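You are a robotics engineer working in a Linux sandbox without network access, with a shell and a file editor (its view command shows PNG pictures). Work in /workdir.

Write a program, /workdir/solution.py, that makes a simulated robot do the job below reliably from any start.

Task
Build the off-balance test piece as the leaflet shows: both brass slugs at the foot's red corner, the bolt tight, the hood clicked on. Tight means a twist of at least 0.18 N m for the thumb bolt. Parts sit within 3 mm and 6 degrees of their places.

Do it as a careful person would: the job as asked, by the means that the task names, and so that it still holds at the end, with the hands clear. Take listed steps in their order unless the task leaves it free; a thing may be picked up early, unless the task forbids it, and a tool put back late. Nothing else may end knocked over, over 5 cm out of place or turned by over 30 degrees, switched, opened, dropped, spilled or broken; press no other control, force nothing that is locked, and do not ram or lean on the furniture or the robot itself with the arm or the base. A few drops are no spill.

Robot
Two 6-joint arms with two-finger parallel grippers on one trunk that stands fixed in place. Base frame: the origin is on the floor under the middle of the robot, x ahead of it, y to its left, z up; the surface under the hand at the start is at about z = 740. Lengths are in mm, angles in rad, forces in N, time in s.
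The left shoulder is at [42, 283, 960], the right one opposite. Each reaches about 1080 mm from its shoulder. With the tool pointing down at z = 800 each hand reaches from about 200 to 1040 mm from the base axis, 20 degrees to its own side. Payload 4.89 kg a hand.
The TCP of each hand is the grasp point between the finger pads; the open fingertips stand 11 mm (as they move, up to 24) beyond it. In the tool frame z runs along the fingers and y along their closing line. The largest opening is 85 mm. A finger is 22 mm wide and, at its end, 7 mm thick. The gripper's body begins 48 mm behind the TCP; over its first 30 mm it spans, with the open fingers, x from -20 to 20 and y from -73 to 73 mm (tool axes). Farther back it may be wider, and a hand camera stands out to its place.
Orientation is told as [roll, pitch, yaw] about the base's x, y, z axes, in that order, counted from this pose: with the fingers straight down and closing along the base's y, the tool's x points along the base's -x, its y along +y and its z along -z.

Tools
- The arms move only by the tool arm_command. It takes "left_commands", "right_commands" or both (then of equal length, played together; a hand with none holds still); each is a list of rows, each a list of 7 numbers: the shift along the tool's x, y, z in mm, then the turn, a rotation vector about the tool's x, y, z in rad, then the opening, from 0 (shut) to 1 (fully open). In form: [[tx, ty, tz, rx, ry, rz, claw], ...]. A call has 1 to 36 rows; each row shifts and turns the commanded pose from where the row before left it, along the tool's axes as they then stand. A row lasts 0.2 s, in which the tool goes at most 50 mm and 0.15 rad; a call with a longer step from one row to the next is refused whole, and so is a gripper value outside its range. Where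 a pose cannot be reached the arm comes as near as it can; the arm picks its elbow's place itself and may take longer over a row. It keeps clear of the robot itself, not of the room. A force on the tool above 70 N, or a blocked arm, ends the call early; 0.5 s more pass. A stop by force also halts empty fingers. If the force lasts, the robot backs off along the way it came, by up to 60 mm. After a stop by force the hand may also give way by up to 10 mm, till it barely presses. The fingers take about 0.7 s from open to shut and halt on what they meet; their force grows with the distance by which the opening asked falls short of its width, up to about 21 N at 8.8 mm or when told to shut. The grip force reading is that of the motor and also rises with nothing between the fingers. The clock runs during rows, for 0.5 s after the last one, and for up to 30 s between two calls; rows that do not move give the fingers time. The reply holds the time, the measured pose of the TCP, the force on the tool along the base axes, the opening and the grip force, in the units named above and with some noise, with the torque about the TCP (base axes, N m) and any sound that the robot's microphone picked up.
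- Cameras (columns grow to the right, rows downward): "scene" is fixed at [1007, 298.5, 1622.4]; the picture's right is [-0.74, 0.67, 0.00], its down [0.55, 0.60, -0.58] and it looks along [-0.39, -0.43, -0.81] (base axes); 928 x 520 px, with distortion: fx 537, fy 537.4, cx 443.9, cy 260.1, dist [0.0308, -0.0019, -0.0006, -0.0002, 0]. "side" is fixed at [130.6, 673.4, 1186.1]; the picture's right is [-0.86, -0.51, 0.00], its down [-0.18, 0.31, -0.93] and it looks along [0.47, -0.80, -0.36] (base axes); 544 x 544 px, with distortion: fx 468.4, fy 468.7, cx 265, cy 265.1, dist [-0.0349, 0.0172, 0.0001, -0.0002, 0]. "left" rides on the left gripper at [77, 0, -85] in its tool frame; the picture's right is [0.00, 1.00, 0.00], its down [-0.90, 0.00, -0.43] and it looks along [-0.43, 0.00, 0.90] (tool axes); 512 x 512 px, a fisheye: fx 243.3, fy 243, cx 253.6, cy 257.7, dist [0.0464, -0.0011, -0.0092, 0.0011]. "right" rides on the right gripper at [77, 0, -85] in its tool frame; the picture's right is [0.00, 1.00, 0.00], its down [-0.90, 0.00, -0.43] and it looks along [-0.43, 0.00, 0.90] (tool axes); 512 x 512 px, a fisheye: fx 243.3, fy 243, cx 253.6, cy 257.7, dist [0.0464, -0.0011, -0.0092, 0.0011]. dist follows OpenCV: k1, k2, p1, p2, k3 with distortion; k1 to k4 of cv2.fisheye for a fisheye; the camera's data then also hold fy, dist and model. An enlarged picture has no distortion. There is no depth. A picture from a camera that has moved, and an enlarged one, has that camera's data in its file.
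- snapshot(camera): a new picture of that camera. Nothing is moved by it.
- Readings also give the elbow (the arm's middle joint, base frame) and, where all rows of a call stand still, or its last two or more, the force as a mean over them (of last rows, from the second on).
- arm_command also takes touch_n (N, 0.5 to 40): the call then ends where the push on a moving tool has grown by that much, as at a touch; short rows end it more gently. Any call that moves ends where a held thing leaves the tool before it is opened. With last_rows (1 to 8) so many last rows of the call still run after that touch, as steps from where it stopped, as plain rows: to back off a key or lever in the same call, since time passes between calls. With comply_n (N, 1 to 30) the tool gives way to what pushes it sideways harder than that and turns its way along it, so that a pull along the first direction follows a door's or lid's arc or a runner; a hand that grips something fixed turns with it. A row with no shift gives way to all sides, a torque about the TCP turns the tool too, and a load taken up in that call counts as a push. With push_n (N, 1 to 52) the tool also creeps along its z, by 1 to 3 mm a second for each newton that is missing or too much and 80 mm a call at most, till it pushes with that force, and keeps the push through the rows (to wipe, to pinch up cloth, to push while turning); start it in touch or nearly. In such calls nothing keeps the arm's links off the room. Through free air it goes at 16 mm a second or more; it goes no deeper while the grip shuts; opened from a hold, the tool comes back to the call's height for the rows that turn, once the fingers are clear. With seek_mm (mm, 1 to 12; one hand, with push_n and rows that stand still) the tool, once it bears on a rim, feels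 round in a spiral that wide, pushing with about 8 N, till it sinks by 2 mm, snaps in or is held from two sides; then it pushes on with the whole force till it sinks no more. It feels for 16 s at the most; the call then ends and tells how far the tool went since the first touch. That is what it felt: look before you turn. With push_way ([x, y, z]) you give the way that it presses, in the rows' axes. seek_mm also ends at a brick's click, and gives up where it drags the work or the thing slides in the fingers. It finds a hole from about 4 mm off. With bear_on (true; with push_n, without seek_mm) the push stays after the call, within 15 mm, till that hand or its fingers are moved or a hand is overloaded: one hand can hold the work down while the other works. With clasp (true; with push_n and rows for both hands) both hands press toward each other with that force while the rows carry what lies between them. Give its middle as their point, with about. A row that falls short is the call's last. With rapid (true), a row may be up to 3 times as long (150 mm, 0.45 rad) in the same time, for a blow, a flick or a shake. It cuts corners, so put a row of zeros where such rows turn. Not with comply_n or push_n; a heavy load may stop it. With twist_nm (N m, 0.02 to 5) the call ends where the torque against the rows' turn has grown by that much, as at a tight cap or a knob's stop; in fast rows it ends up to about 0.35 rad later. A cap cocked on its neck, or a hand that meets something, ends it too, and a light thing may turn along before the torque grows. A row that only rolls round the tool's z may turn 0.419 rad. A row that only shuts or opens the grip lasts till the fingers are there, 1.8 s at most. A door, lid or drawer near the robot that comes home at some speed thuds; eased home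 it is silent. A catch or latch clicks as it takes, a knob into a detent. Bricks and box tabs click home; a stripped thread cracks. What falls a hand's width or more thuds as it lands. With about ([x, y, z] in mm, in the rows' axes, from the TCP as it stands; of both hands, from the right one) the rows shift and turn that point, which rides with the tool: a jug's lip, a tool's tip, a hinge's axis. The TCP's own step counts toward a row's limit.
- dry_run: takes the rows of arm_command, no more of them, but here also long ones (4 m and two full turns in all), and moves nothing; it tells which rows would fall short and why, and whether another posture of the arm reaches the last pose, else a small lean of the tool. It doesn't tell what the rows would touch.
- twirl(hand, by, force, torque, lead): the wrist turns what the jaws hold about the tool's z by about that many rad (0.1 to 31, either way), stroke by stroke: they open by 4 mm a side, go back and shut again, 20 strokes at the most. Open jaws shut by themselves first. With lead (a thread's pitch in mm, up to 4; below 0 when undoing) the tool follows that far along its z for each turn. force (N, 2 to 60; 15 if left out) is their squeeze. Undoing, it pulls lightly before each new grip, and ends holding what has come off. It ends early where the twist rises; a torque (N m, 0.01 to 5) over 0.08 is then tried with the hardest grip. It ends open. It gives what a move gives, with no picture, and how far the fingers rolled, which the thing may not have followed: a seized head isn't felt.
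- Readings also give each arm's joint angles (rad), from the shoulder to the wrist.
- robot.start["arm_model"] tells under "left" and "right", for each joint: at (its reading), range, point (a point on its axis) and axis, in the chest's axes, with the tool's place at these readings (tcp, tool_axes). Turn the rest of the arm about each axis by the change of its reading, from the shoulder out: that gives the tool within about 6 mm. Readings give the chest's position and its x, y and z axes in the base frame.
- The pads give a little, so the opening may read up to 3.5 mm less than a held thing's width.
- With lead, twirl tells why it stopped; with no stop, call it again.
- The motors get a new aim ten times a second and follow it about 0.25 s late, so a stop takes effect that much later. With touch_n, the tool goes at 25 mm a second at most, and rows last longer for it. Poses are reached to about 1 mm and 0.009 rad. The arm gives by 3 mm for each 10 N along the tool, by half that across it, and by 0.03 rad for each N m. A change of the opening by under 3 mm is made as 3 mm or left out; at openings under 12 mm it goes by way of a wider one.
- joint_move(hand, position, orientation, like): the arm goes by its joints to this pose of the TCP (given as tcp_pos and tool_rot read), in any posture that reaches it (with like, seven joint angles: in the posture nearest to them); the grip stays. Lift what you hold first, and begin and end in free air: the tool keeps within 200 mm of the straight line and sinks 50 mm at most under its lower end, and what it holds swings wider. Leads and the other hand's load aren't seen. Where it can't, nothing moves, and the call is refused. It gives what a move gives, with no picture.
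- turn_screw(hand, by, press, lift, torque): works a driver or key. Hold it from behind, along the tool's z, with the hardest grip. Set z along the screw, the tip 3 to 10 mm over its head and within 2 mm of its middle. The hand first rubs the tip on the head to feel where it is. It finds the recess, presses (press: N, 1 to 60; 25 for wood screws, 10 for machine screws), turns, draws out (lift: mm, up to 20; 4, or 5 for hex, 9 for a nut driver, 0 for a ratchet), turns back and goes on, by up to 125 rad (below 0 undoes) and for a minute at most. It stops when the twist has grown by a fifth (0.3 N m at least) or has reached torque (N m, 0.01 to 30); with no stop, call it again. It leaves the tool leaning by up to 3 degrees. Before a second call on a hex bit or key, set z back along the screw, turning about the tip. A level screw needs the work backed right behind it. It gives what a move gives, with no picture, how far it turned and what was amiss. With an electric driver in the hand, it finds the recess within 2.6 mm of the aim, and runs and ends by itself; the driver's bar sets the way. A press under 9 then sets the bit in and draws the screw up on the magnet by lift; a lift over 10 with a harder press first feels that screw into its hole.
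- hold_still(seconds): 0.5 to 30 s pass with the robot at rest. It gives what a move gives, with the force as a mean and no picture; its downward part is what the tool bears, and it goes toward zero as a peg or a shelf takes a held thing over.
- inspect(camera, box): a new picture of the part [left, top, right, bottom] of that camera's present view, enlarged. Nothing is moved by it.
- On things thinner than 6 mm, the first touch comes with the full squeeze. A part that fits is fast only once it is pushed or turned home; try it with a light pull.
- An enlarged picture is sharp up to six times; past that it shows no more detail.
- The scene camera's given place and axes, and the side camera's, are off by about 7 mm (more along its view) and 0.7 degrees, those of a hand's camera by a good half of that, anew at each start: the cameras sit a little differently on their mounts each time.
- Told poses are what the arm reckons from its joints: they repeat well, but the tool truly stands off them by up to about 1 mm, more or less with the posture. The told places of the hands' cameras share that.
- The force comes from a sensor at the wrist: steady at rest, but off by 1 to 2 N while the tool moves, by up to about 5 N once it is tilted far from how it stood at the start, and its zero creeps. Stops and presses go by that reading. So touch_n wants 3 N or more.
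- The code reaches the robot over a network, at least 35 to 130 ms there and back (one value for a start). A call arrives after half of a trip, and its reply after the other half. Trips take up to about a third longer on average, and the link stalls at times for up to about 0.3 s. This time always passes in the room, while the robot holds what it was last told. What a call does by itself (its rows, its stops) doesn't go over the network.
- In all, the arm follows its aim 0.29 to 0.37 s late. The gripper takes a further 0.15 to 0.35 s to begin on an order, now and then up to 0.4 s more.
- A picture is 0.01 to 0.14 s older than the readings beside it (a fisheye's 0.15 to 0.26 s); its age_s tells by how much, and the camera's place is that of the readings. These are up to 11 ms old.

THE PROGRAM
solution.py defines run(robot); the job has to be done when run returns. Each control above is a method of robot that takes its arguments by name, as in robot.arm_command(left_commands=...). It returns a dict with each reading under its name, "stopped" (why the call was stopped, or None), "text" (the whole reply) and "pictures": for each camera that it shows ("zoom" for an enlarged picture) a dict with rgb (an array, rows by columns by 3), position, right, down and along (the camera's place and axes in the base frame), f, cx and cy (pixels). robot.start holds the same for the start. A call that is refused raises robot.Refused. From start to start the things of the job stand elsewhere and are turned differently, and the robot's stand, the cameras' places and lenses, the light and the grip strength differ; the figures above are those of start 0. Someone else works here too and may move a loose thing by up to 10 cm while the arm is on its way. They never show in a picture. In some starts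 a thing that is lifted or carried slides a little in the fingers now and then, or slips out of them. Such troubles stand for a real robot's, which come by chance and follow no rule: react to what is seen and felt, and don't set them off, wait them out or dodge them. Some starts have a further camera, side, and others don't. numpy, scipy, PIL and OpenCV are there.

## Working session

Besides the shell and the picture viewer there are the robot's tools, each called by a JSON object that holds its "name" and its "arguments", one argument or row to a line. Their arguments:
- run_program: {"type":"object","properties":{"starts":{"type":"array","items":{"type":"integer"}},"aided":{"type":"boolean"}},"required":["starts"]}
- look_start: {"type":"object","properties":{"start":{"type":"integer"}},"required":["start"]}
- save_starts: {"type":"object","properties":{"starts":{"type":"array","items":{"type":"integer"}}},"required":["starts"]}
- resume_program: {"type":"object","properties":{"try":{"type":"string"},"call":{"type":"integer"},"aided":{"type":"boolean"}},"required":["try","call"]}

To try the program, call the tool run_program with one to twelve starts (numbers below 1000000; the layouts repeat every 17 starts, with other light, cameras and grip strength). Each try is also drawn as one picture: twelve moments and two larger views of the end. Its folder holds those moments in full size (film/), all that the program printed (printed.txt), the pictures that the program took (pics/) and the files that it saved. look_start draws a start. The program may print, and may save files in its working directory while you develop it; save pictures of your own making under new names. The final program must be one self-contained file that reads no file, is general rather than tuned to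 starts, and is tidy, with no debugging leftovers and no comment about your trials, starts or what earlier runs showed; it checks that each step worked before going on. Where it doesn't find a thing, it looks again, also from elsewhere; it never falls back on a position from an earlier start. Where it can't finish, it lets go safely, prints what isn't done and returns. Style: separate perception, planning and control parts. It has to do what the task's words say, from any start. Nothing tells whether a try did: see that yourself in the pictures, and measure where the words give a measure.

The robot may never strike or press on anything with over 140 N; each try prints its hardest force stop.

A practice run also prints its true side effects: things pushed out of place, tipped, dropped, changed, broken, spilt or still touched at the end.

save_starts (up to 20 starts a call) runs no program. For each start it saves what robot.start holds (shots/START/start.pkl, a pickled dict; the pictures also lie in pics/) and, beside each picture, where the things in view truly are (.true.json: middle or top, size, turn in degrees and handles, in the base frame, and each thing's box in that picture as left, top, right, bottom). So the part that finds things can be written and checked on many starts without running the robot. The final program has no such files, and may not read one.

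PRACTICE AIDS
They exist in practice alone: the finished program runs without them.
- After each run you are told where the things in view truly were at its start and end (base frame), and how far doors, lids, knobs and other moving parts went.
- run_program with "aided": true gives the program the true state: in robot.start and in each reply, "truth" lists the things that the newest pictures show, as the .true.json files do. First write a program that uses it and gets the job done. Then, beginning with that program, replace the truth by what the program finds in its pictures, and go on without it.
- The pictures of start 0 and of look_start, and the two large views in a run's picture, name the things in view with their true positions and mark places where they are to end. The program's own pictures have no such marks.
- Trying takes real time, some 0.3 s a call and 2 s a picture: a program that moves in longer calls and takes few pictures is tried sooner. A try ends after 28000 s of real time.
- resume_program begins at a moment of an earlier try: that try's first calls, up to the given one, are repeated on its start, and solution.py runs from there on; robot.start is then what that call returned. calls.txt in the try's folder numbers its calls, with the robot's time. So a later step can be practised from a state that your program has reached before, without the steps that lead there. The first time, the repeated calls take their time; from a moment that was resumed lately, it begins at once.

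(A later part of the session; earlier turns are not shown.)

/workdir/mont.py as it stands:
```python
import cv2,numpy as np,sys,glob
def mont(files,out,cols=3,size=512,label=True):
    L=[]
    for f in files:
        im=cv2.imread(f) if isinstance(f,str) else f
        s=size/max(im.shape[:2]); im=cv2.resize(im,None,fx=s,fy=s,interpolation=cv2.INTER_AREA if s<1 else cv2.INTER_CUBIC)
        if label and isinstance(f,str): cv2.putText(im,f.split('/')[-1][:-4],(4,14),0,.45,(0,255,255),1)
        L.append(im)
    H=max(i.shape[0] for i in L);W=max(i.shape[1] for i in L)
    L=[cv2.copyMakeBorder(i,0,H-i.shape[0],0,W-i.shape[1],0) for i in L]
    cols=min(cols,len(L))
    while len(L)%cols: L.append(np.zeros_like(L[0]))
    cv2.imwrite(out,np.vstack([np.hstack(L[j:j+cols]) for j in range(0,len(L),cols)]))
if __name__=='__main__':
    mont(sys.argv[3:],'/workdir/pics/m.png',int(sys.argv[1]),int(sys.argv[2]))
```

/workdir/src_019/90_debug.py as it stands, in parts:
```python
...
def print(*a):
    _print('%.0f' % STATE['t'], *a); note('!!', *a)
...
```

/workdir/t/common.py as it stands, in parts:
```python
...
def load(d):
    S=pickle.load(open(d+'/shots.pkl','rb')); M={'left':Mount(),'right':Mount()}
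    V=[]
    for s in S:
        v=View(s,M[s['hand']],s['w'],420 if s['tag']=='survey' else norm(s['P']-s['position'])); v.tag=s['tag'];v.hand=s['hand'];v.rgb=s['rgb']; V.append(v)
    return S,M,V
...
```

{"name": "run_program", "arguments": {
  "starts": [100,101,102,103,104,105,106,107,108,109,110,111]
}}

```text
start 100: the program ran to its end; ended at 573 s after 206 calls; force stops 0; side effects: none; picture: runs/019_start100/film.png
truly, at the start (base frame, mm): brass slug middle [407.0, 101.0, 756.0], turned -137.0 degrees; aluminium slug middle [445.0, 155.0, 756.0], turned 170.0 degrees; aluminium slug middle [630.0, 200.0, 761.0], turned -90.0 degrees; brass slug middle [630.0, 250.0, 761.0], turned -90.0 degrees; green plastic slug middle [430.0, 198.0, 756.0], turned -127.0 degrees; green plastic slug middle [630.0, 150.0, 761.0], turned -90.0 degrees; slug carrier middle [647.0, -109.0, 759.0], turned 98.0 degrees; slug keeper middle [755.0, 110.0, 750.0], turned -155.0 degrees; six-sided sleeve middle [732.0, -423.0, 781.0], turned -5.0 degrees; end plate middle [494.0, -55.0, 751.0], turned 65.0 degrees; thumb bolt middle [559.0, -205.0, 748.0], turned -142.0 degrees; marker hood middle [453.0, -204.0, 753.0], turned -56.0 degrees; tennis ball middle [596.0, 384.0, 777.0], turned 53.0 degrees; small red dish middle [596.0, 384.0, 750.0], turned -127.0 degrees; test piece foot middle [595.0, 0.0, 762.0], turned -90.0 degrees
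truly, at the end (base frame, mm): brass slug middle [595.0, -15.0, 813.0], turned 141.0 degrees; aluminium slug middle [609.0, 7.0, 776.0], turned -147.0 degrees; aluminium slug middle [582.0, 8.0, 776.0], turned -98.0 degrees; brass slug middle [595.0, -16.0, 776.0], turned -153.0 degrees; green plastic slug middle [608.0, 8.0, 813.0], turned -150.0 degrees; green plastic slug middle [582.0, 8.0, 813.0], turned -74.0 degrees; slug carrier middle [595.0, 0.0, 796.0], turned 150.0 degrees; slug keeper middle [595.0, 0.0, 824.0], turned -90.0 degrees; six-sided sleeve middle [596.0, 0.0, 799.0], turned 29.0 degrees; end plate middle [595.0, 0.0, 845.0], turned 89.0 degrees; thumb bolt middle [595.0, 0.0, 821.0], turned 166.0 degrees; marker hood middle [595.0, 0.0, 862.0], turned -91.0 degrees; tennis ball middle [596.0, 384.0, 777.0], turned 53.0 degrees; small red dish middle [596.0, 384.0, 750.0], turned -127.0 degrees
573 The test piece is built.

start 101: the program ran to its end; ended at 611 s after 214 calls; force stops 0; side effects: none; picture: runs/019_start101/film.png
truly, at the start (base frame, mm): brass slug middle [575.0, -74.0, 756.0], turned -168.0 degrees; aluminium slug middle [674.0, 182.0, 756.0], turned 84.0 degrees; aluminium slug middle [889.0, 46.0, 756.0], turned 173.0 degrees; brass slug middle [870.0, 141.0, 756.0], turned 99.0 degrees; green plastic slug middle [612.0, 158.0, 756.0], turned 110.0 degrees; green plastic slug middle [829.0, 18.0, 756.0], turned -7.0 degrees; slug carrier middle [871.0, -46.0, 759.0], turned 21.0 degrees; slug keeper middle [589.0, 17.0, 750.0], turned 115.0 degrees; six-sided sleeve middle [800.0, -383.0, 781.0], turned -119.0 degrees; end plate middle [726.0, -269.0, 751.0], turned -22.0 degrees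; thumb bolt middle [844.0, -145.0, 748.0], turned 96.0 degrees; marker hood middle [650.0, -353.0, 753.0], turned -4.0 degrees; tennis ball middle [565.0, 245.0, 777.0], turned 90.0 degrees; small red dish middle [565.0, 245.0, 750.0], turned -90.0 degrees; test piece foot middle [695.0, -100.0, 762.0], turned -90.0 degrees
truly, at the end (base frame, mm): brass slug middle [695.0, -115.0, 776.0], turned -79.0 degrees; aluminium slug middle [708.0, -92.0, 776.0], turned 133.0 degrees; aluminium slug middle [682.0, -92.0, 776.0], turned 173.0 degrees; brass slug middle [696.0, -115.0, 813.0], turned 32.0 degrees; green plastic slug middle [708.0, -92.0, 813.0], turned 100.0 degrees; green plastic slug middle [682.0, -92.0, 813.0], turned -9.0 degrees; slug carrier middle [695.0, -100.0, 796.0], turned 30.0 degrees; slug keeper middle [695.0, -100.0, 824.0], turned 150.0 degrees; six-sided sleeve middle [695.0, -99.0, 799.0], turned -90.0 degrees; end plate middle [695.0, -99.0, 845.0], turned -31.0 degrees; thumb bolt middle [695.0, -100.0, 821.0], turned 146.0 degrees; marker hood middle [695.0, -99.0, 862.0], turned -91.0 degrees; tennis ball middle [565.0, 245.0, 777.0], turned 90.0 degrees; small red dish middle [565.0, 245.0, 750.0], turned -90.0 degrees
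611 The test piece is built.

start 102: the program ran to its end; ended at 614 s after 217 calls; force stops 0; side effects: none; picture: runs/019_start102/film.png
truly, at the start (base frame, mm): brass slug middle [552.0, 38.0, 756.0], turned -107.0 degrees; aluminium slug middle [512.0, 223.0, 756.0], turned -124.0 degrees; aluminium slug middle [731.0, 128.0, 756.0], turned -49.0 degrees; brass slug middle [713.0, 267.0, 756.0], turned 38.0 degrees; green plastic slug middle [535.0, 163.0, 756.0], turned -22.0 degrees; green plastic slug middle [672.0, 122.0, 756.0], turned -159.0 degrees; slug carrier middle [674.0, -174.0, 759.0], turned 22.0 degrees; slug keeper middle [807.0, 119.0, 750.0], turned -108.0 degrees; six-sided sleeve middle [824.0, -278.0, 781.0], turned 35.0 degrees; end plate middle [478.0, -205.0, 751.0], turned 163.0 degrees; thumb bolt middle [793.0, -42.0, 748.0], turned -54.0 degrees; marker hood middle [592.0, -71.0, 753.0], turned 166.0 degrees; tennis ball middle [668.0, 444.0, 777.0], turned 110.0 degrees; small red dish middle [668.0, 444.0, 750.0], turned -70.0 degrees; test piece foot middle [645.0, 50.0, 762.0], turned -90.0 degrees
truly, at the end (base frame, mm): brass slug middle [645.0, 35.0, 776.0], turned 173.0 degrees; aluminium slug middle [658.0, 58.0, 776.0], turned -69.0 degrees; aluminium slug middle [632.0, 58.0, 776.0], turned -48.0 degrees; brass slug middle [644.0, 35.0, 813.0], turned -30.0 degrees; green plastic slug middle [658.0, 57.0, 813.0], turned -33.0 degrees; green plastic slug middle [632.0, 58.0, 813.0], turned 138.0 degrees; slug carrier middle [645.0, 50.0, 796.0], turned 29.0 degrees; slug keeper middle [645.0, 50.0, 824.0], turned -91.0 degrees; six-sided sleeve middle [645.0, 50.0, 799.0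], turned 89.0 degrees; end plate middle [645.0, 50.0, 845.0], turned 148.0 degrees; thumb bolt middle [645.0, 50.0, 821.0], turned 169.0 degrees; marker hood middle [645.0, 50.0, 862.0], turned -92.0 degrees; tennis ball middle [668.0, 444.0, 777.0], turned 110.0 degrees; small red dish middle [668.0, 444.0, 750.0], turned -70.0 degrees
614 The test piece is built.

start 103: the program ran to its end; ended at 713 s after 255 calls; force stops 0; side effects: none; picture: runs/019_start103/film.png
truly, at the start (base frame, mm): brass slug middle [580.0, 50.0, 761.0], turned -90.0 degrees; aluminium slug middle [512.0, 100.0, 756.0], turned -45.0 degrees; aluminium slug middle [630.0, 100.0, 761.0], turned -90.0 degrees; brass slug middle [549.0, 206.0, 756.0], turned -73.0 degrees; green plastic slug middle [580.0, 100.0, 761.0], turned -90.0 degrees; green plastic slug middle [683.0, 24.0, 756.0], turned 174.0 degrees; slug carrier middle [788.0, 120.0, 759.0], turned 52.0 degrees; slug keeper middle [769.0, 249.0, 750.0], turned 87.0 degrees; six-sided sleeve middle [600.0, -304.0, 781.0], turned -42.0 degrees; end plate middle [753.0, -19.0, 751.0], turned -168.0 degrees; thumb bolt middle [723.0, -352.0, 748.0], turned -62.0 degrees; marker hood middle [456.0, -364.0, 753.0], turned 153.0 degrees; test piece foot middle [595.0, -100.0, 762.0], turned -90.0 degrees; tennis ball middle [658.0, 303.0, 777.0], turned 64.0 degrees; small red dish middle [658.0, 303.0, 750.0], turned -116.0 degrees; test piece leaflet middle [1001.0, -46.0, 873.0], turned -88.0 degrees
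truly, at the end (base frame, mm): brass slug middle [595.0, -115.0, 776.0], turned -144.0 degrees; aluminium slug middle [609.0, -92.0, 776.0], turned -7.0 degrees; aluminium slug middle [582.0, -92.0, 776.0], turned -94.0 degrees; brass slug middle [595.0, -114.0, 813.0], turned 48.0 degrees; green plastic slug middle [582.0, -92.0, 813.0], turned -102.0 degrees; green plastic slug middle [609.0, -91.0, 813.0], turned -166.0 degrees; slug carrier middle [595.0, -99.0, 796.0], turned 30.0 degrees; slug keeper middle [595.0, -99.0, 824.0], turned 30.0 degrees; six-sided sleeve middle [595.0, -99.0, 799.0], turned -30.0 degrees; end plate middle [595.0, -100.0, 845.0], turned -151.0 degrees; thumb bolt middle [595.0, -100.0, 821.0], turned -173.0 degrees; marker hood middle [595.0, -100.0, 862.0], turned -91.0 degrees; tennis ball middle [658.0, 303.0, 777.0], turned 64.0 degrees; small red dish middle [658.0, 303.0, 750.0], turned -116.0 degrees
271 the brass slug has slipped out of the fingers
470 the bolt has slipped out of the fingers
714 The test piece is built.

start 104: the program ran to its end; ended at 601 s after 211 calls; force stops 0; side effects: none; picture: runs/019_start104/film.png
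truly, at the start (base frame, mm): brass slug middle [563.0, -56.0, 756.0], turned 21.0 degrees; aluminium slug middle [379.0, 43.0, 756.0], turned -127.0 degrees; aluminium slug middle [665.0, -33.0, 756.0], turned 75.0 degrees; brass slug middle [690.0, 2.0, 756.0], turned 111.0 degrees; green plastic slug middle [452.0, -41.0, 756.0], turned -23.0 degrees; green plastic slug middle [645.0, 6.0, 756.0], turned -174.0 degrees; slug carrier middle [424.0, -169.0, 759.0], turned 140.0 degrees; slug keeper middle [378.0, 126.0, 750.0], turned -103.0 degrees; six-sided sleeve middle [699.0, -158.0, 781.0], turned 26.0 degrees; end plate middle [656.0, -466.0, 751.0], turned -47.0 degrees; thumb bolt middle [606.0, -360.0, 748.0], turned -24.0 degrees; marker hood middle [421.0, -420.0, 753.0], turned 124.0 degrees; test piece foot middle [545.0, -150.0, 762.0], turned -90.0 degrees; tennis ball middle [653.0, 179.0, 777.0], turned 62.0 degrees; small red dish middle [653.0, 179.0, 750.0], turned -118.0 degrees
truly, at the end (base frame, mm): brass slug middle [545.0, -165.0, 776.0], turned 90.0 degrees; aluminium slug middle [532.0, -142.0, 776.0], turned -128.0 degrees; aluminium slug middle [558.0, -142.0, 776.0], turned 79.0 degrees; brass slug middle [545.0, -165.0, 813.0], turned -173.0 degrees; green plastic slug middle [558.0, -142.0, 813.0], turned -32.0 degrees; green plastic slug middle [532.0, -142.0, 813.0], turned -169.0 degrees; slug carrier middle [545.0, -149.0, 796.0], turned 149.0 degrees; slug keeper middle [545.0, -150.0, 824.0], turned 149.0 degrees; six-sided sleeve middle [545.0, -150.0, 799.0], turned 89.0 degrees; end plate middle [545.0, -150.0, 845.0], turned -32.0 degrees; thumb bolt middle [545.0, -150.0, 821.0], turned 142.0 degrees; marker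 hood middle [545.0, -150.0, 862.0], turned -92.0 degrees
601 The test piece is built.

start 105: the program ran to its end; ended at 716 s after 250 calls; force stops 0; side effects: none; picture: runs/019_start105/film.png
truly, at the start (base frame, mm): brass slug middle [468.0, 57.0, 756.0], turned -60.0 degrees; aluminium slug middle [530.0, 200.0, 761.0], turned -90.0 degrees; aluminium slug middle [652.0, 153.0, 756.0], turned 68.0 degrees; brass slug middle [580.0, 200.0, 761.0], turned -90.0 degrees; green plastic slug middle [497.0, 129.0, 756.0], turned -148.0 degrees; green plastic slug middle [578.0, 24.0, 747.0], turned 0.0 degrees; slug carrier middle [651.0, 8.0, 759.0], turned 49.0 degrees; slug keeper middle [743.0, 159.0, 750.0], turned -63.0 degrees; six-sided sleeve middle [762.0, -73.0, 781.0], turned -96.0 degrees; end plate middle [748.0, 34.0, 751.0], turned 177.0 degrees; thumb bolt middle [592.0, -151.0, 748.0], turned 10.0 degrees; marker hood middle [493.0, -270.0, 753.0], turned -122.0 degrees; tennis ball middle [657.0, 335.0, 777.0], turned 62.0 degrees; small red dish middle [657.0, 335.0, 750.0], turned -118.0 degrees; test piece foot middle [545.0, -50.0, 762.0], turned -90.0 degrees
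truly, at the end (base frame, mm): brass slug middle [545.0, -65.0, 813.0], turned -139.0 degrees; aluminium slug middle [532.0, -42.0, 776.0], turned -81.0 degrees; aluminium slug middle [558.0, -42.0, 776.0], turned 106.0 degrees; brass slug middle [545.0, -65.0, 776.0], turned -166.0 degrees; green plastic slug middle [532.0, -42.0, 813.0], turned 56.0 degrees; green plastic slug middle [558.0, -42.0, 813.0], turned 34.0 degrees; slug carrier middle [545.0, -50.0, 796.0], turned 30.0 degrees; slug keeper middle [545.0, -50.0, 824.0], turned -90.0 degrees; six-sided sleeve middle [545.0, -50.0, 799.0], turned -91.0 degrees; end plate middle [545.0, -50.0, 845.0], turned 149.0 degrees; thumb bolt middle [545.0, -50.0, 821.0], turned 87.0 degrees; marker hood middle [545.0, -50.0, 862.0], turned -91.0 degrees; tennis ball middle [657.0, 335.0, 777.0], turned 62.0 degrees; small red dish middle [657.0, 335.0, 750.0], turned -118.0 degrees
221 the green slug has slipped out of the fingers
716 The test piece is built.

start 106: the program ran to its end; ended at 593 s after 206 calls; force stops 0; side effects: none; picture: runs/019_start106/film.png
truly, at the start (base frame, mm): brass slug middle [480.0, 113.0, 756.0], turned 122.0 degrees; aluminium slug middle [546.0, 251.0, 756.0], turned 17.0 degrees; aluminium slug middle [730.0, 250.0, 761.0], turned -90.0 degrees; brass slug middle [582.0, 316.0, 756.0], turned 86.0 degrees; green plastic slug middle [570.0, 183.0, 756.0], turned -159.0 degrees; green plastic slug middle [771.0, 90.0, 756.0], turned -143.0 degrees; slug carrier middle [842.0, 128.0, 759.0], turned 18.0 degrees; slug keeper middle [837.0, 250.0, 750.0], turned 91.0 degrees; six-sided sleeve middle [713.0, -42.0, 781.0], turned -38.0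 degrees; end plate middle [644.0, -355.0, 751.0], turned -58.0 degrees; thumb bolt middle [883.0, -51.0, 748.0], turned -69.0 degrees; marker hood middle [663.0, -161.0, 753.0], turned 121.0 degrees; tennis ball middle [596.0, 429.0, 777.0], turned 56.0 degrees; small red dish middle [596.0, 429.0, 750.0], turned -124.0 degrees; test piece foot middle [695.0, 50.0, 762.0], turned -90.0 degrees
truly, at the end (base frame, mm): brass slug middle [695.0, 35.0, 813.0], turned 47.0 degrees; aluminium slug middle [709.0, 58.0, 776.0], turned 75.0 degrees; aluminium slug middle [682.0, 58.0, 776.0], turned -83.0 degrees; brass slug middle [695.0, 35.0, 776.0], turned 16.0 degrees; green plastic slug middle [683.0, 58.0, 813.0], turned -159.0 degrees; green plastic slug middle [709.0, 58.0, 813.0], turned -148.0 degrees; slug carrier middle [695.0, 50.0, 796.0], turned 30.0 degrees; slug keeper middle [695.0, 50.0, 824.0], turned 150.0 degrees; six-sided sleeve middle [695.0, 50.0, 799.0], turned -31.0 degrees; end plate middle [695.0, 50.0, 845.0], turned -32.0 degrees; thumb bolt middle [695.0, 50.0, 821.0], turned 110.0 degrees; marker hood middle [695.0, 50.0, 862.0], turned -92.0 degrees; tennis ball middle [596.0, 429.0, 777.0], turned 56.0 degrees; small red dish middle [596.0, 429.0, 750.0], turned -124.0 degrees
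593 The test piece is built.

start 107: the program ran to its end; ended at 815 s after 287 calls; force stops 0; side effects: none; picture: runs/019_start107/film.png
truly, at the start (base frame, mm): brass slug middle [608.0, 67.0, 756.0], turned -55.0 degrees; aluminium slug middle [660.0, 307.0, 756.0], turned -92.0 degrees; aluminium slug middle [730.0, 200.0, 761.0], turned -90.0 degrees; brass slug middle [796.0, 140.0, 756.0], turned 48.0 degrees; green plastic slug middle [581.0, 160.0, 756.0], turned -16.0 degrees; green plastic slug middle [770.0, 65.0, 756.0], turned 134.0 degrees; slug carrier middle [773.0, -38.0, 759.0], turned 91.0 degrees; slug keeper middle [805.0, 276.0, 750.0], turned 64.0 degrees; six-sided sleeve middle [725.0, -343.0, 781.0], turned 67.0 degrees; end plate middle [902.0, -252.0, 751.0], turned -174.0 degrees; thumb bolt middle [743.0, -160.0, 748.0], turned 116.0 degrees; marker hood middle [531.0, -70.0, 753.0], turned -53.0 degrees; tennis ball middle [736.0, 406.0, 777.0], turned 92.0 degrees; small red dish middle [736.0, 406.0, 750.0], turned -88.0 degrees; test piece foot middle [695.0, 0.0, 762.0], turned -90.0 degrees
truly, at the end (base frame, mm): brass slug middle [695.0, -15.0, 813.0], turned -136.0 degrees; aluminium slug middle [708.0, 8.0, 776.0], turned -103.0 degrees; aluminium slug middle [682.0, 8.0, 776.0], turned 10.0 degrees; brass slug middle [695.0, -15.0, 776.0], turned -33.0 degrees; green plastic slug middle [682.0, 7.0, 813.0], turned -13.0 degrees; green plastic slug middle [708.0, 7.0, 813.0], turned 151.0 degrees; slug carrier middle [695.0, 0.0, 796.0], turned 149.0 degrees; slug keeper middle [695.0, 0.0, 824.0], turned 29.0 degrees; six-sided sleeve middle [695.0, 0.0, 799.0], turned 89.0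 degrees; end plate middle [695.0, 0.0, 845.0], turned -152.0 degrees; thumb bolt middle [695.0, 0.0, 821.0], turned 180.0 degrees; marker hood middle [695.0, 0.0, 862.0], turned -92.0 degrees; tennis ball middle [736.0, 406.0, 777.0], turned 92.0 degrees; small red dish middle [736.0, 406.0, 750.0], turned -88.0 degrees
139 the aluminium slug has slipped out of the fingers
180 the aluminium slug has slipped out of the fingers
814 The test piece is built.

start 108: the program ran to its end; ended at 628 s after 215 calls; force stops 0; side effects: none; picture: runs/019_start108/film.png
truly, at the start (base frame, mm): brass slug middle [590.0, 114.0, 756.0], turned 76.0 degrees; aluminium slug middle [557.0, 149.0, 756.0], turned -84.0 degrees; aluminium slug middle [730.0, 200.0, 761.0], turned -90.0 degrees; brass slug middle [730.0, 250.0, 761.0], turned -90.0 degrees; green plastic slug middle [589.0, 155.0, 756.0], turned 10.0 degrees; green plastic slug middle [730.0, 150.0, 761.0], turned -90.0 degrees; slug carrier middle [576.0, -23.0, 759.0], turned 11.0 degrees; slug keeper middle [815.0, 277.0, 750.0], turned 179.0 degrees; six-sided sleeve middle [616.0, -121.0, 781.0], turned 149.0 degrees; end plate middle [853.0, 89.0, 751.0], turned 8.0 degrees; thumb bolt middle [839.0, -4.0, 748.0], turned 140.0 degrees; marker hood middle [723.0, -269.0, 753.0], turned -75.0 degrees; tennis ball middle [587.0, 383.0, 777.0], turned 125.0 degrees; small red dish middle [587.0, 383.0, 750.0], turned -55.0 degrees; test piece foot middle [695.0, 0.0, 762.0], turned -90.0 degrees
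truly, at the end (base frame, mm): brass slug middle [695.0, -15.0, 813.0], turned 7.0 degrees; aluminium slug middle [709.0, 7.0, 776.0], turned -99.0 degrees; aluminium slug middle [682.0, 7.0, 776.0], turned -89.0 degrees; brass slug middle [695.0, -16.0, 776.0], turned -172.0 degrees; green plastic slug middle [709.0, 8.0, 813.0], turned 37.0 degrees; green plastic slug middle [682.0, 8.0, 813.0], turned -87.0 degrees; slug carrier middle [695.0, 0.0, 796.0], turned 29.0 degrees; slug keeper middle [695.0, 0.0, 824.0], turned 149.0 degrees; six-sided sleeve middle [695.0, 0.0, 799.0], turned 149.0 degrees; end plate middle [695.0, 0.0, 845.0], turned -31.0 degrees; thumb bolt middle [695.0, 0.0, 821.0], turned 109.0 degrees; marker hood middle [695.0, 0.0, 862.0], turned -91.0 degrees; tennis ball middle [587.0, 383.0, 777.0], turned 125.0 degrees; small red dish middle [587.0, 383.0, 750.0], turned -55.0 degrees
628 The test piece is built.

start 109: the program ran to its end; ended at 591 s after 207 calls; force stops 0; side effects: none; picture: runs/019_start109/film.png
truly, at the start (base frame, mm): brass slug middle [558.0, 44.0, 756.0], turned -180.0 degrees; aluminium slug middle [475.0, 110.0, 756.0], turned 135.0 degrees; aluminium slug middle [839.0, -13.0, 756.0], turned -130.0 degrees; brass slug middle [773.0, 77.0, 756.0], turned -48.0 degrees; green plastic slug middle [630.0, 100.0, 761.0], turned -90.0 degrees; green plastic slug middle [717.0, 50.0, 756.0], turned 38.0 degrees; slug carrier middle [750.0, -111.0, 759.0], turned -37.0 degrees; slug keeper middle [753.0, -13.0, 750.0], turned -103.0 degrees; six-sided sleeve middle [581.0, -445.0, 781.0], turned -137.0 degrees; end plate middle [542.0, -111.0, 751.0], turned -108.0 degrees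; thumb bolt middle [664.0, -236.0, 748.0], turned 150.0 degrees; marker hood middle [419.0, -262.0, 753.0], turned -173.0 degrees; tennis ball middle [762.0, 245.0, 777.0], turned 93.0 degrees; test piece foot middle [645.0, -100.0, 762.0], turned -90.0 degrees; small red dish middle [762.0, 245.0, 750.0], turned -87.0 degrees
truly, at the end (base frame, mm): brass slug middle [645.0, -115.0, 813.0], turned -89.0 degrees; aluminium slug middle [659.0, -92.0, 776.0], turned 175.0 degrees; aluminium slug middle [632.0, -92.0, 776.0], turned -110.0 degrees; brass slug middle [645.0, -115.0, 776.0], turned -141.0 degrees; green plastic slug middle [632.0, -92.0, 813.0], turned -101.0 degrees; green plastic slug middle [658.0, -92.0, 813.0], turned 80.0 degrees; slug carrier middle [645.0, -100.0, 796.0], turned -90.0 degrees; slug keeper middle [645.0, -100.0, 824.0], turned -90.0 degrees; six-sided sleeve middle [645.0, -100.0, 799.0], turned -91.0 degrees; end plate middle [645.0, -100.0, 845.0], turned -91.0 degrees; thumb bolt middle [645.0, -100.0, 821.0], turned 147.0 degrees; marker hood middle [645.0, -100.0, 862.0], turned -91.0 degrees
591 The test piece is built.

start 110: the program ran to its end; ended at 624 s after 218 calls; force stops 0; side effects: none; picture: runs/019_start110/film.png
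truly, at the start (base frame, mm): brass slug middle [461.0, -36.0, 756.0], turned 84.0 degrees; aluminium slug middle [376.0, 117.0, 756.0], turned 65.0 degrees; aluminium slug middle [630.0, 200.0, 761.0], turned -90.0 degrees; brass slug middle [630.0, 250.0, 761.0], turned -90.0 degrees; green plastic slug middle [580.0, 200.0, 761.0], turned -90.0 degrees; green plastic slug middle [731.0, 34.0, 756.0], turned -29.0 degrees; slug carrier middle [740.0, 283.0, 759.0], turned 37.0 degrees; slug keeper middle [747.0, 171.0, 750.0], turned 163.0 degrees; six-sided sleeve middle [729.0, -378.0, 781.0], turned -64.0 degrees; end plate middle [798.0, -4.0, 751.0], turned -20.0 degrees; thumb bolt middle [817.0, -243.0, 748.0], turned -49.0 degrees; marker hood middle [377.0, -162.0, 753.0], turned -42.0 degrees; tennis ball middle [459.0, 349.0, 777.0], turned 70.0 degrees; test piece foot middle [595.0, 0.0, 762.0], turned -90.0 degrees; small red dish middle [459.0, 349.0, 750.0], turned -110.0 degrees
truly, at the end (base frame, mm): brass slug middle [595.0, -15.0, 813.0], turned 0.0 degrees; aluminium slug middle [582.0, 8.0, 776.0], turned 75.0 degrees; aluminium slug middle [608.0, 7.0, 776.0], turned -53.0 degrees; brass slug middle [595.0, -15.0, 776.0], turned -171.0 degrees; green plastic slug middle [582.0, 8.0, 813.0], turned -78.0 degrees; green plastic slug middle [609.0, 7.0, 813.0], turned -32.0 degrees; slug carrier middle [595.0, 0.0, 796.0], turned 29.0 degrees; slug keeper middle [595.0, 0.0, 824.0], turned 149.0 degrees; six-sided sleeve middle [595.0, 0.0, 799.0], turned -31.0 degrees; end plate middle [595.0, 0.0, 845.0], turned -32.0 degrees; thumb bolt middle [595.0, 0.0, 821.0], turned -76.0 degrees; marker hood middle [595.0, 0.0, 862.0],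 turned -93.0 degrees; tennis ball middle [459.0, 349.0, 777.0], turned 70.0 degrees; small red dish middle [459.0, 349.0, 750.0], turned -110.0 degrees
624 The test piece is built.

start 111: the program ran to its end; ended at 626 s after 212 calls; force stops 0; side effects: none; picture: runs/019_start111/film.png
truly, at the start (base frame, mm): brass slug middle [562.0, -53.0, 756.0], turned 23.0 degrees; aluminium slug middle [510.0, 74.0, 756.0], turned -156.0 degrees; aluminium slug middle [680.0, 100.0, 761.0], turned -90.0 degrees; brass slug middle [680.0, 150.0, 761.0], turned -90.0 degrees; green plastic slug middle [565.0, 50.0, 756.0], turned -63.0 degrees; green plastic slug middle [602.0, -19.0, 756.0], turned -139.0 degrees; slug carrier middle [808.0, 6.0, 759.0], turned 2.0 degrees; slug keeper middle [856.0, 159.0, 750.0], turned 177.0 degrees; six-sided sleeve middle [890.0, -230.0, 781.0], turned -135.0 degrees; end plate middle [774.0, -92.0, 751.0], turned 139.0 degrees; thumb bolt middle [697.0, -281.0, 748.0], turned 110.0 degrees; marker hood middle [523.0, -423.0, 753.0], turned -179.0 degrees; tennis ball middle [525.0, 271.0, 777.0], turned 99.0 degrees; small red dish middle [525.0, 271.0, 750.0], turned -81.0 degrees; test piece foot middle [645.0, -100.0, 762.0], turned -90.0 degrees
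truly, at the end (base frame, mm): brass slug middle [645.0, -115.0, 776.0], turned 107.0 degrees; aluminium slug middle [658.0, -92.0, 776.0], turned -142.0 degrees; aluminium slug middle [632.0, -92.0, 776.0], turned -104.0 degrees; brass slug middle [645.0, -114.0, 813.0], turned 177.0 degrees; green plastic slug middle [632.0, -92.0, 813.0], turned -61.0 degrees; green plastic slug middle [659.0, -92.0, 813.0], turned -101.0 degrees; slug carrier middle [645.0, -99.0, 796.0], turned -90.0 degrees; slug keeper middle [645.0, -99.0, 824.0], turned 150.0 degrees; six-sided sleeve middle [645.0, -100.0, 799.0], turned -91.0 degrees; end plate middle [646.0, -100.0, 845.0], turned 89.0 degrees; thumb bolt middle [645.0, -100.0, 821.0], turned 151.0 degrees; marker hood middle [646.0, -100.0, 862.0], turned -92.0 degrees; tennis ball middle [525.0, 271.0, 777.0], turned 99.0 degrees; small red dish middle [525.0, 271.0, 750.0], turned -81.0 degrees
626 The test piece is built.
```

```bash
cd /workdir && export OMP_NUM_THREADS=1; python3 - <<'E'
import sys; sys.path.insert(0,'t')
from common import *
import json
for d in sorted(glob.glob('shots/*'),key=lambda d:int(d.split('/')[1]))[:20]:
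    L=[t for f in glob.glob(d+'/pics/*.true.json') for t in (lambda j:j if isinstance(j,list) else j.get('things',[]))(json.load(open(f))) if 'leaflet' in t['name']]
    print(d, L[:1])
E
```

```text
shots/0 []
shots/1 []
shots/2 [{'name': 'test piece leaflet', 'centre': [922.0, -193.0, 873.0], 'size': [420.0, 193.0, 265.0], 'yaw': -88.0, 'tilt': 0, 'foot_top_z': [740.0, 1005.0], 'box': [-19, 151, 149, 342]}]
shots/3 []
shots/4 []
shots/5 []
shots/6 []
shots/7 []
shots/8 []
shots/9 []
shots/10 []
shots/11 []
shots/12 []
shots/13 []
shots/14 []
shots/15 []
shots/16 []
```

View /workdir/runs/019_start103/film.png

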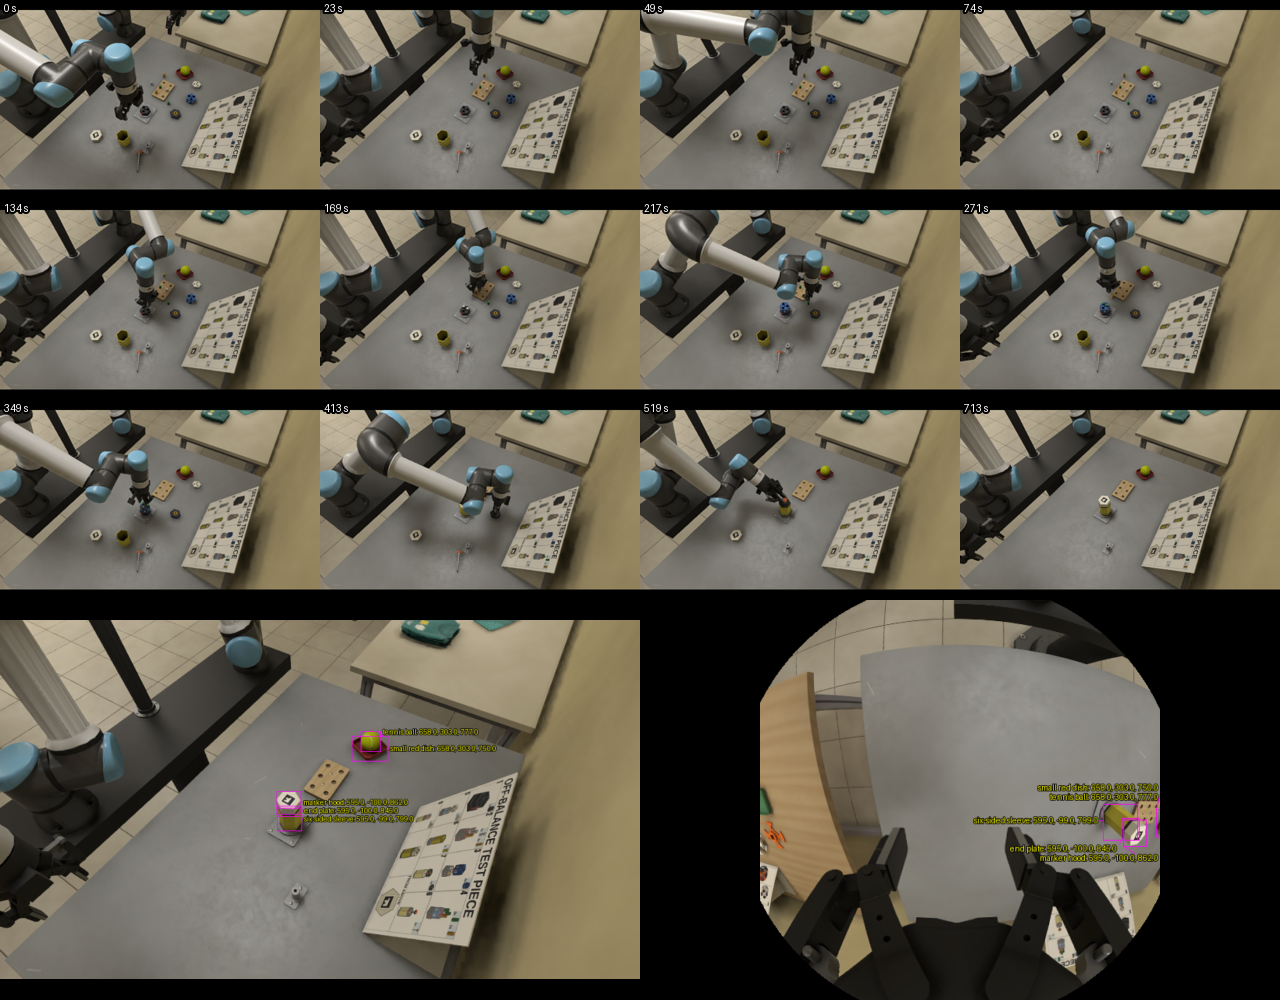

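```bash
cd /workdir && ls && wc -l src/* && cat build.sh && awk 'length>120 {print FILENAME": "FNR": "length}' src/* && ls shots | head -30 && ls shots/0/pics
```

```text
build.sh
exp
lib.py
mont.py
pics
runs
shots
shots.sh
solution.py
src
src_014
src_015
src_017
src_019
start0
t
tools_truth.py
   20 src/00_head.py
   97 src/10_geometry.py
  257 src/20_models.py
  617 src/30_perception.py
  283 src/40_planning.py
  151 src/50_control.py
  341 src/60_job.py
   94 src/90_debug.py
 1860 total
#!/bin/bash
# build.sh [debug] : concatenates src into solution.py
cd /workdir; cat src/[0-8]*.py > lib.py
if [ "$1" = debug ]; then cat lib.py src/90_debug.py > solution.py; elif [ -n "$1" ] && [ "$1" != lib ]; then cat lib.py src/90_debug.py $1 > solution.py; elif [ "$1" != lib ]; then cp lib.py solution.py; fi
src/90_debug.py: 32: 156
src/90_debug.py: 33: 385
src/90_debug.py: 38: 163
src/90_debug.py: 39: 202
src/90_debug.py: 47: 193
src/90_debug.py: 49: 156
src/90_debug.py: 53: 240
src/90_debug.py: 55: 146
src/90_debug.py: 56: 180
src/90_debug.py: 61: 145
src/90_debug.py: 71: 139
src/90_debug.py: 75: 124
src/90_debug.py: 80: 127
src/90_debug.py: 81: 181
src/90_debug.py: 87: 137
0
1
10
11
12
13
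14
15
16
2
3
4
5
6
7
8
9
000_left.json
000_left.png
000_left.true.json
000_right.json
000_right.png
000_right.true.json
000_scene.json
000_scene.png
000_scene.true.json
000_side.json
000_side.png
000_side.true.json
```

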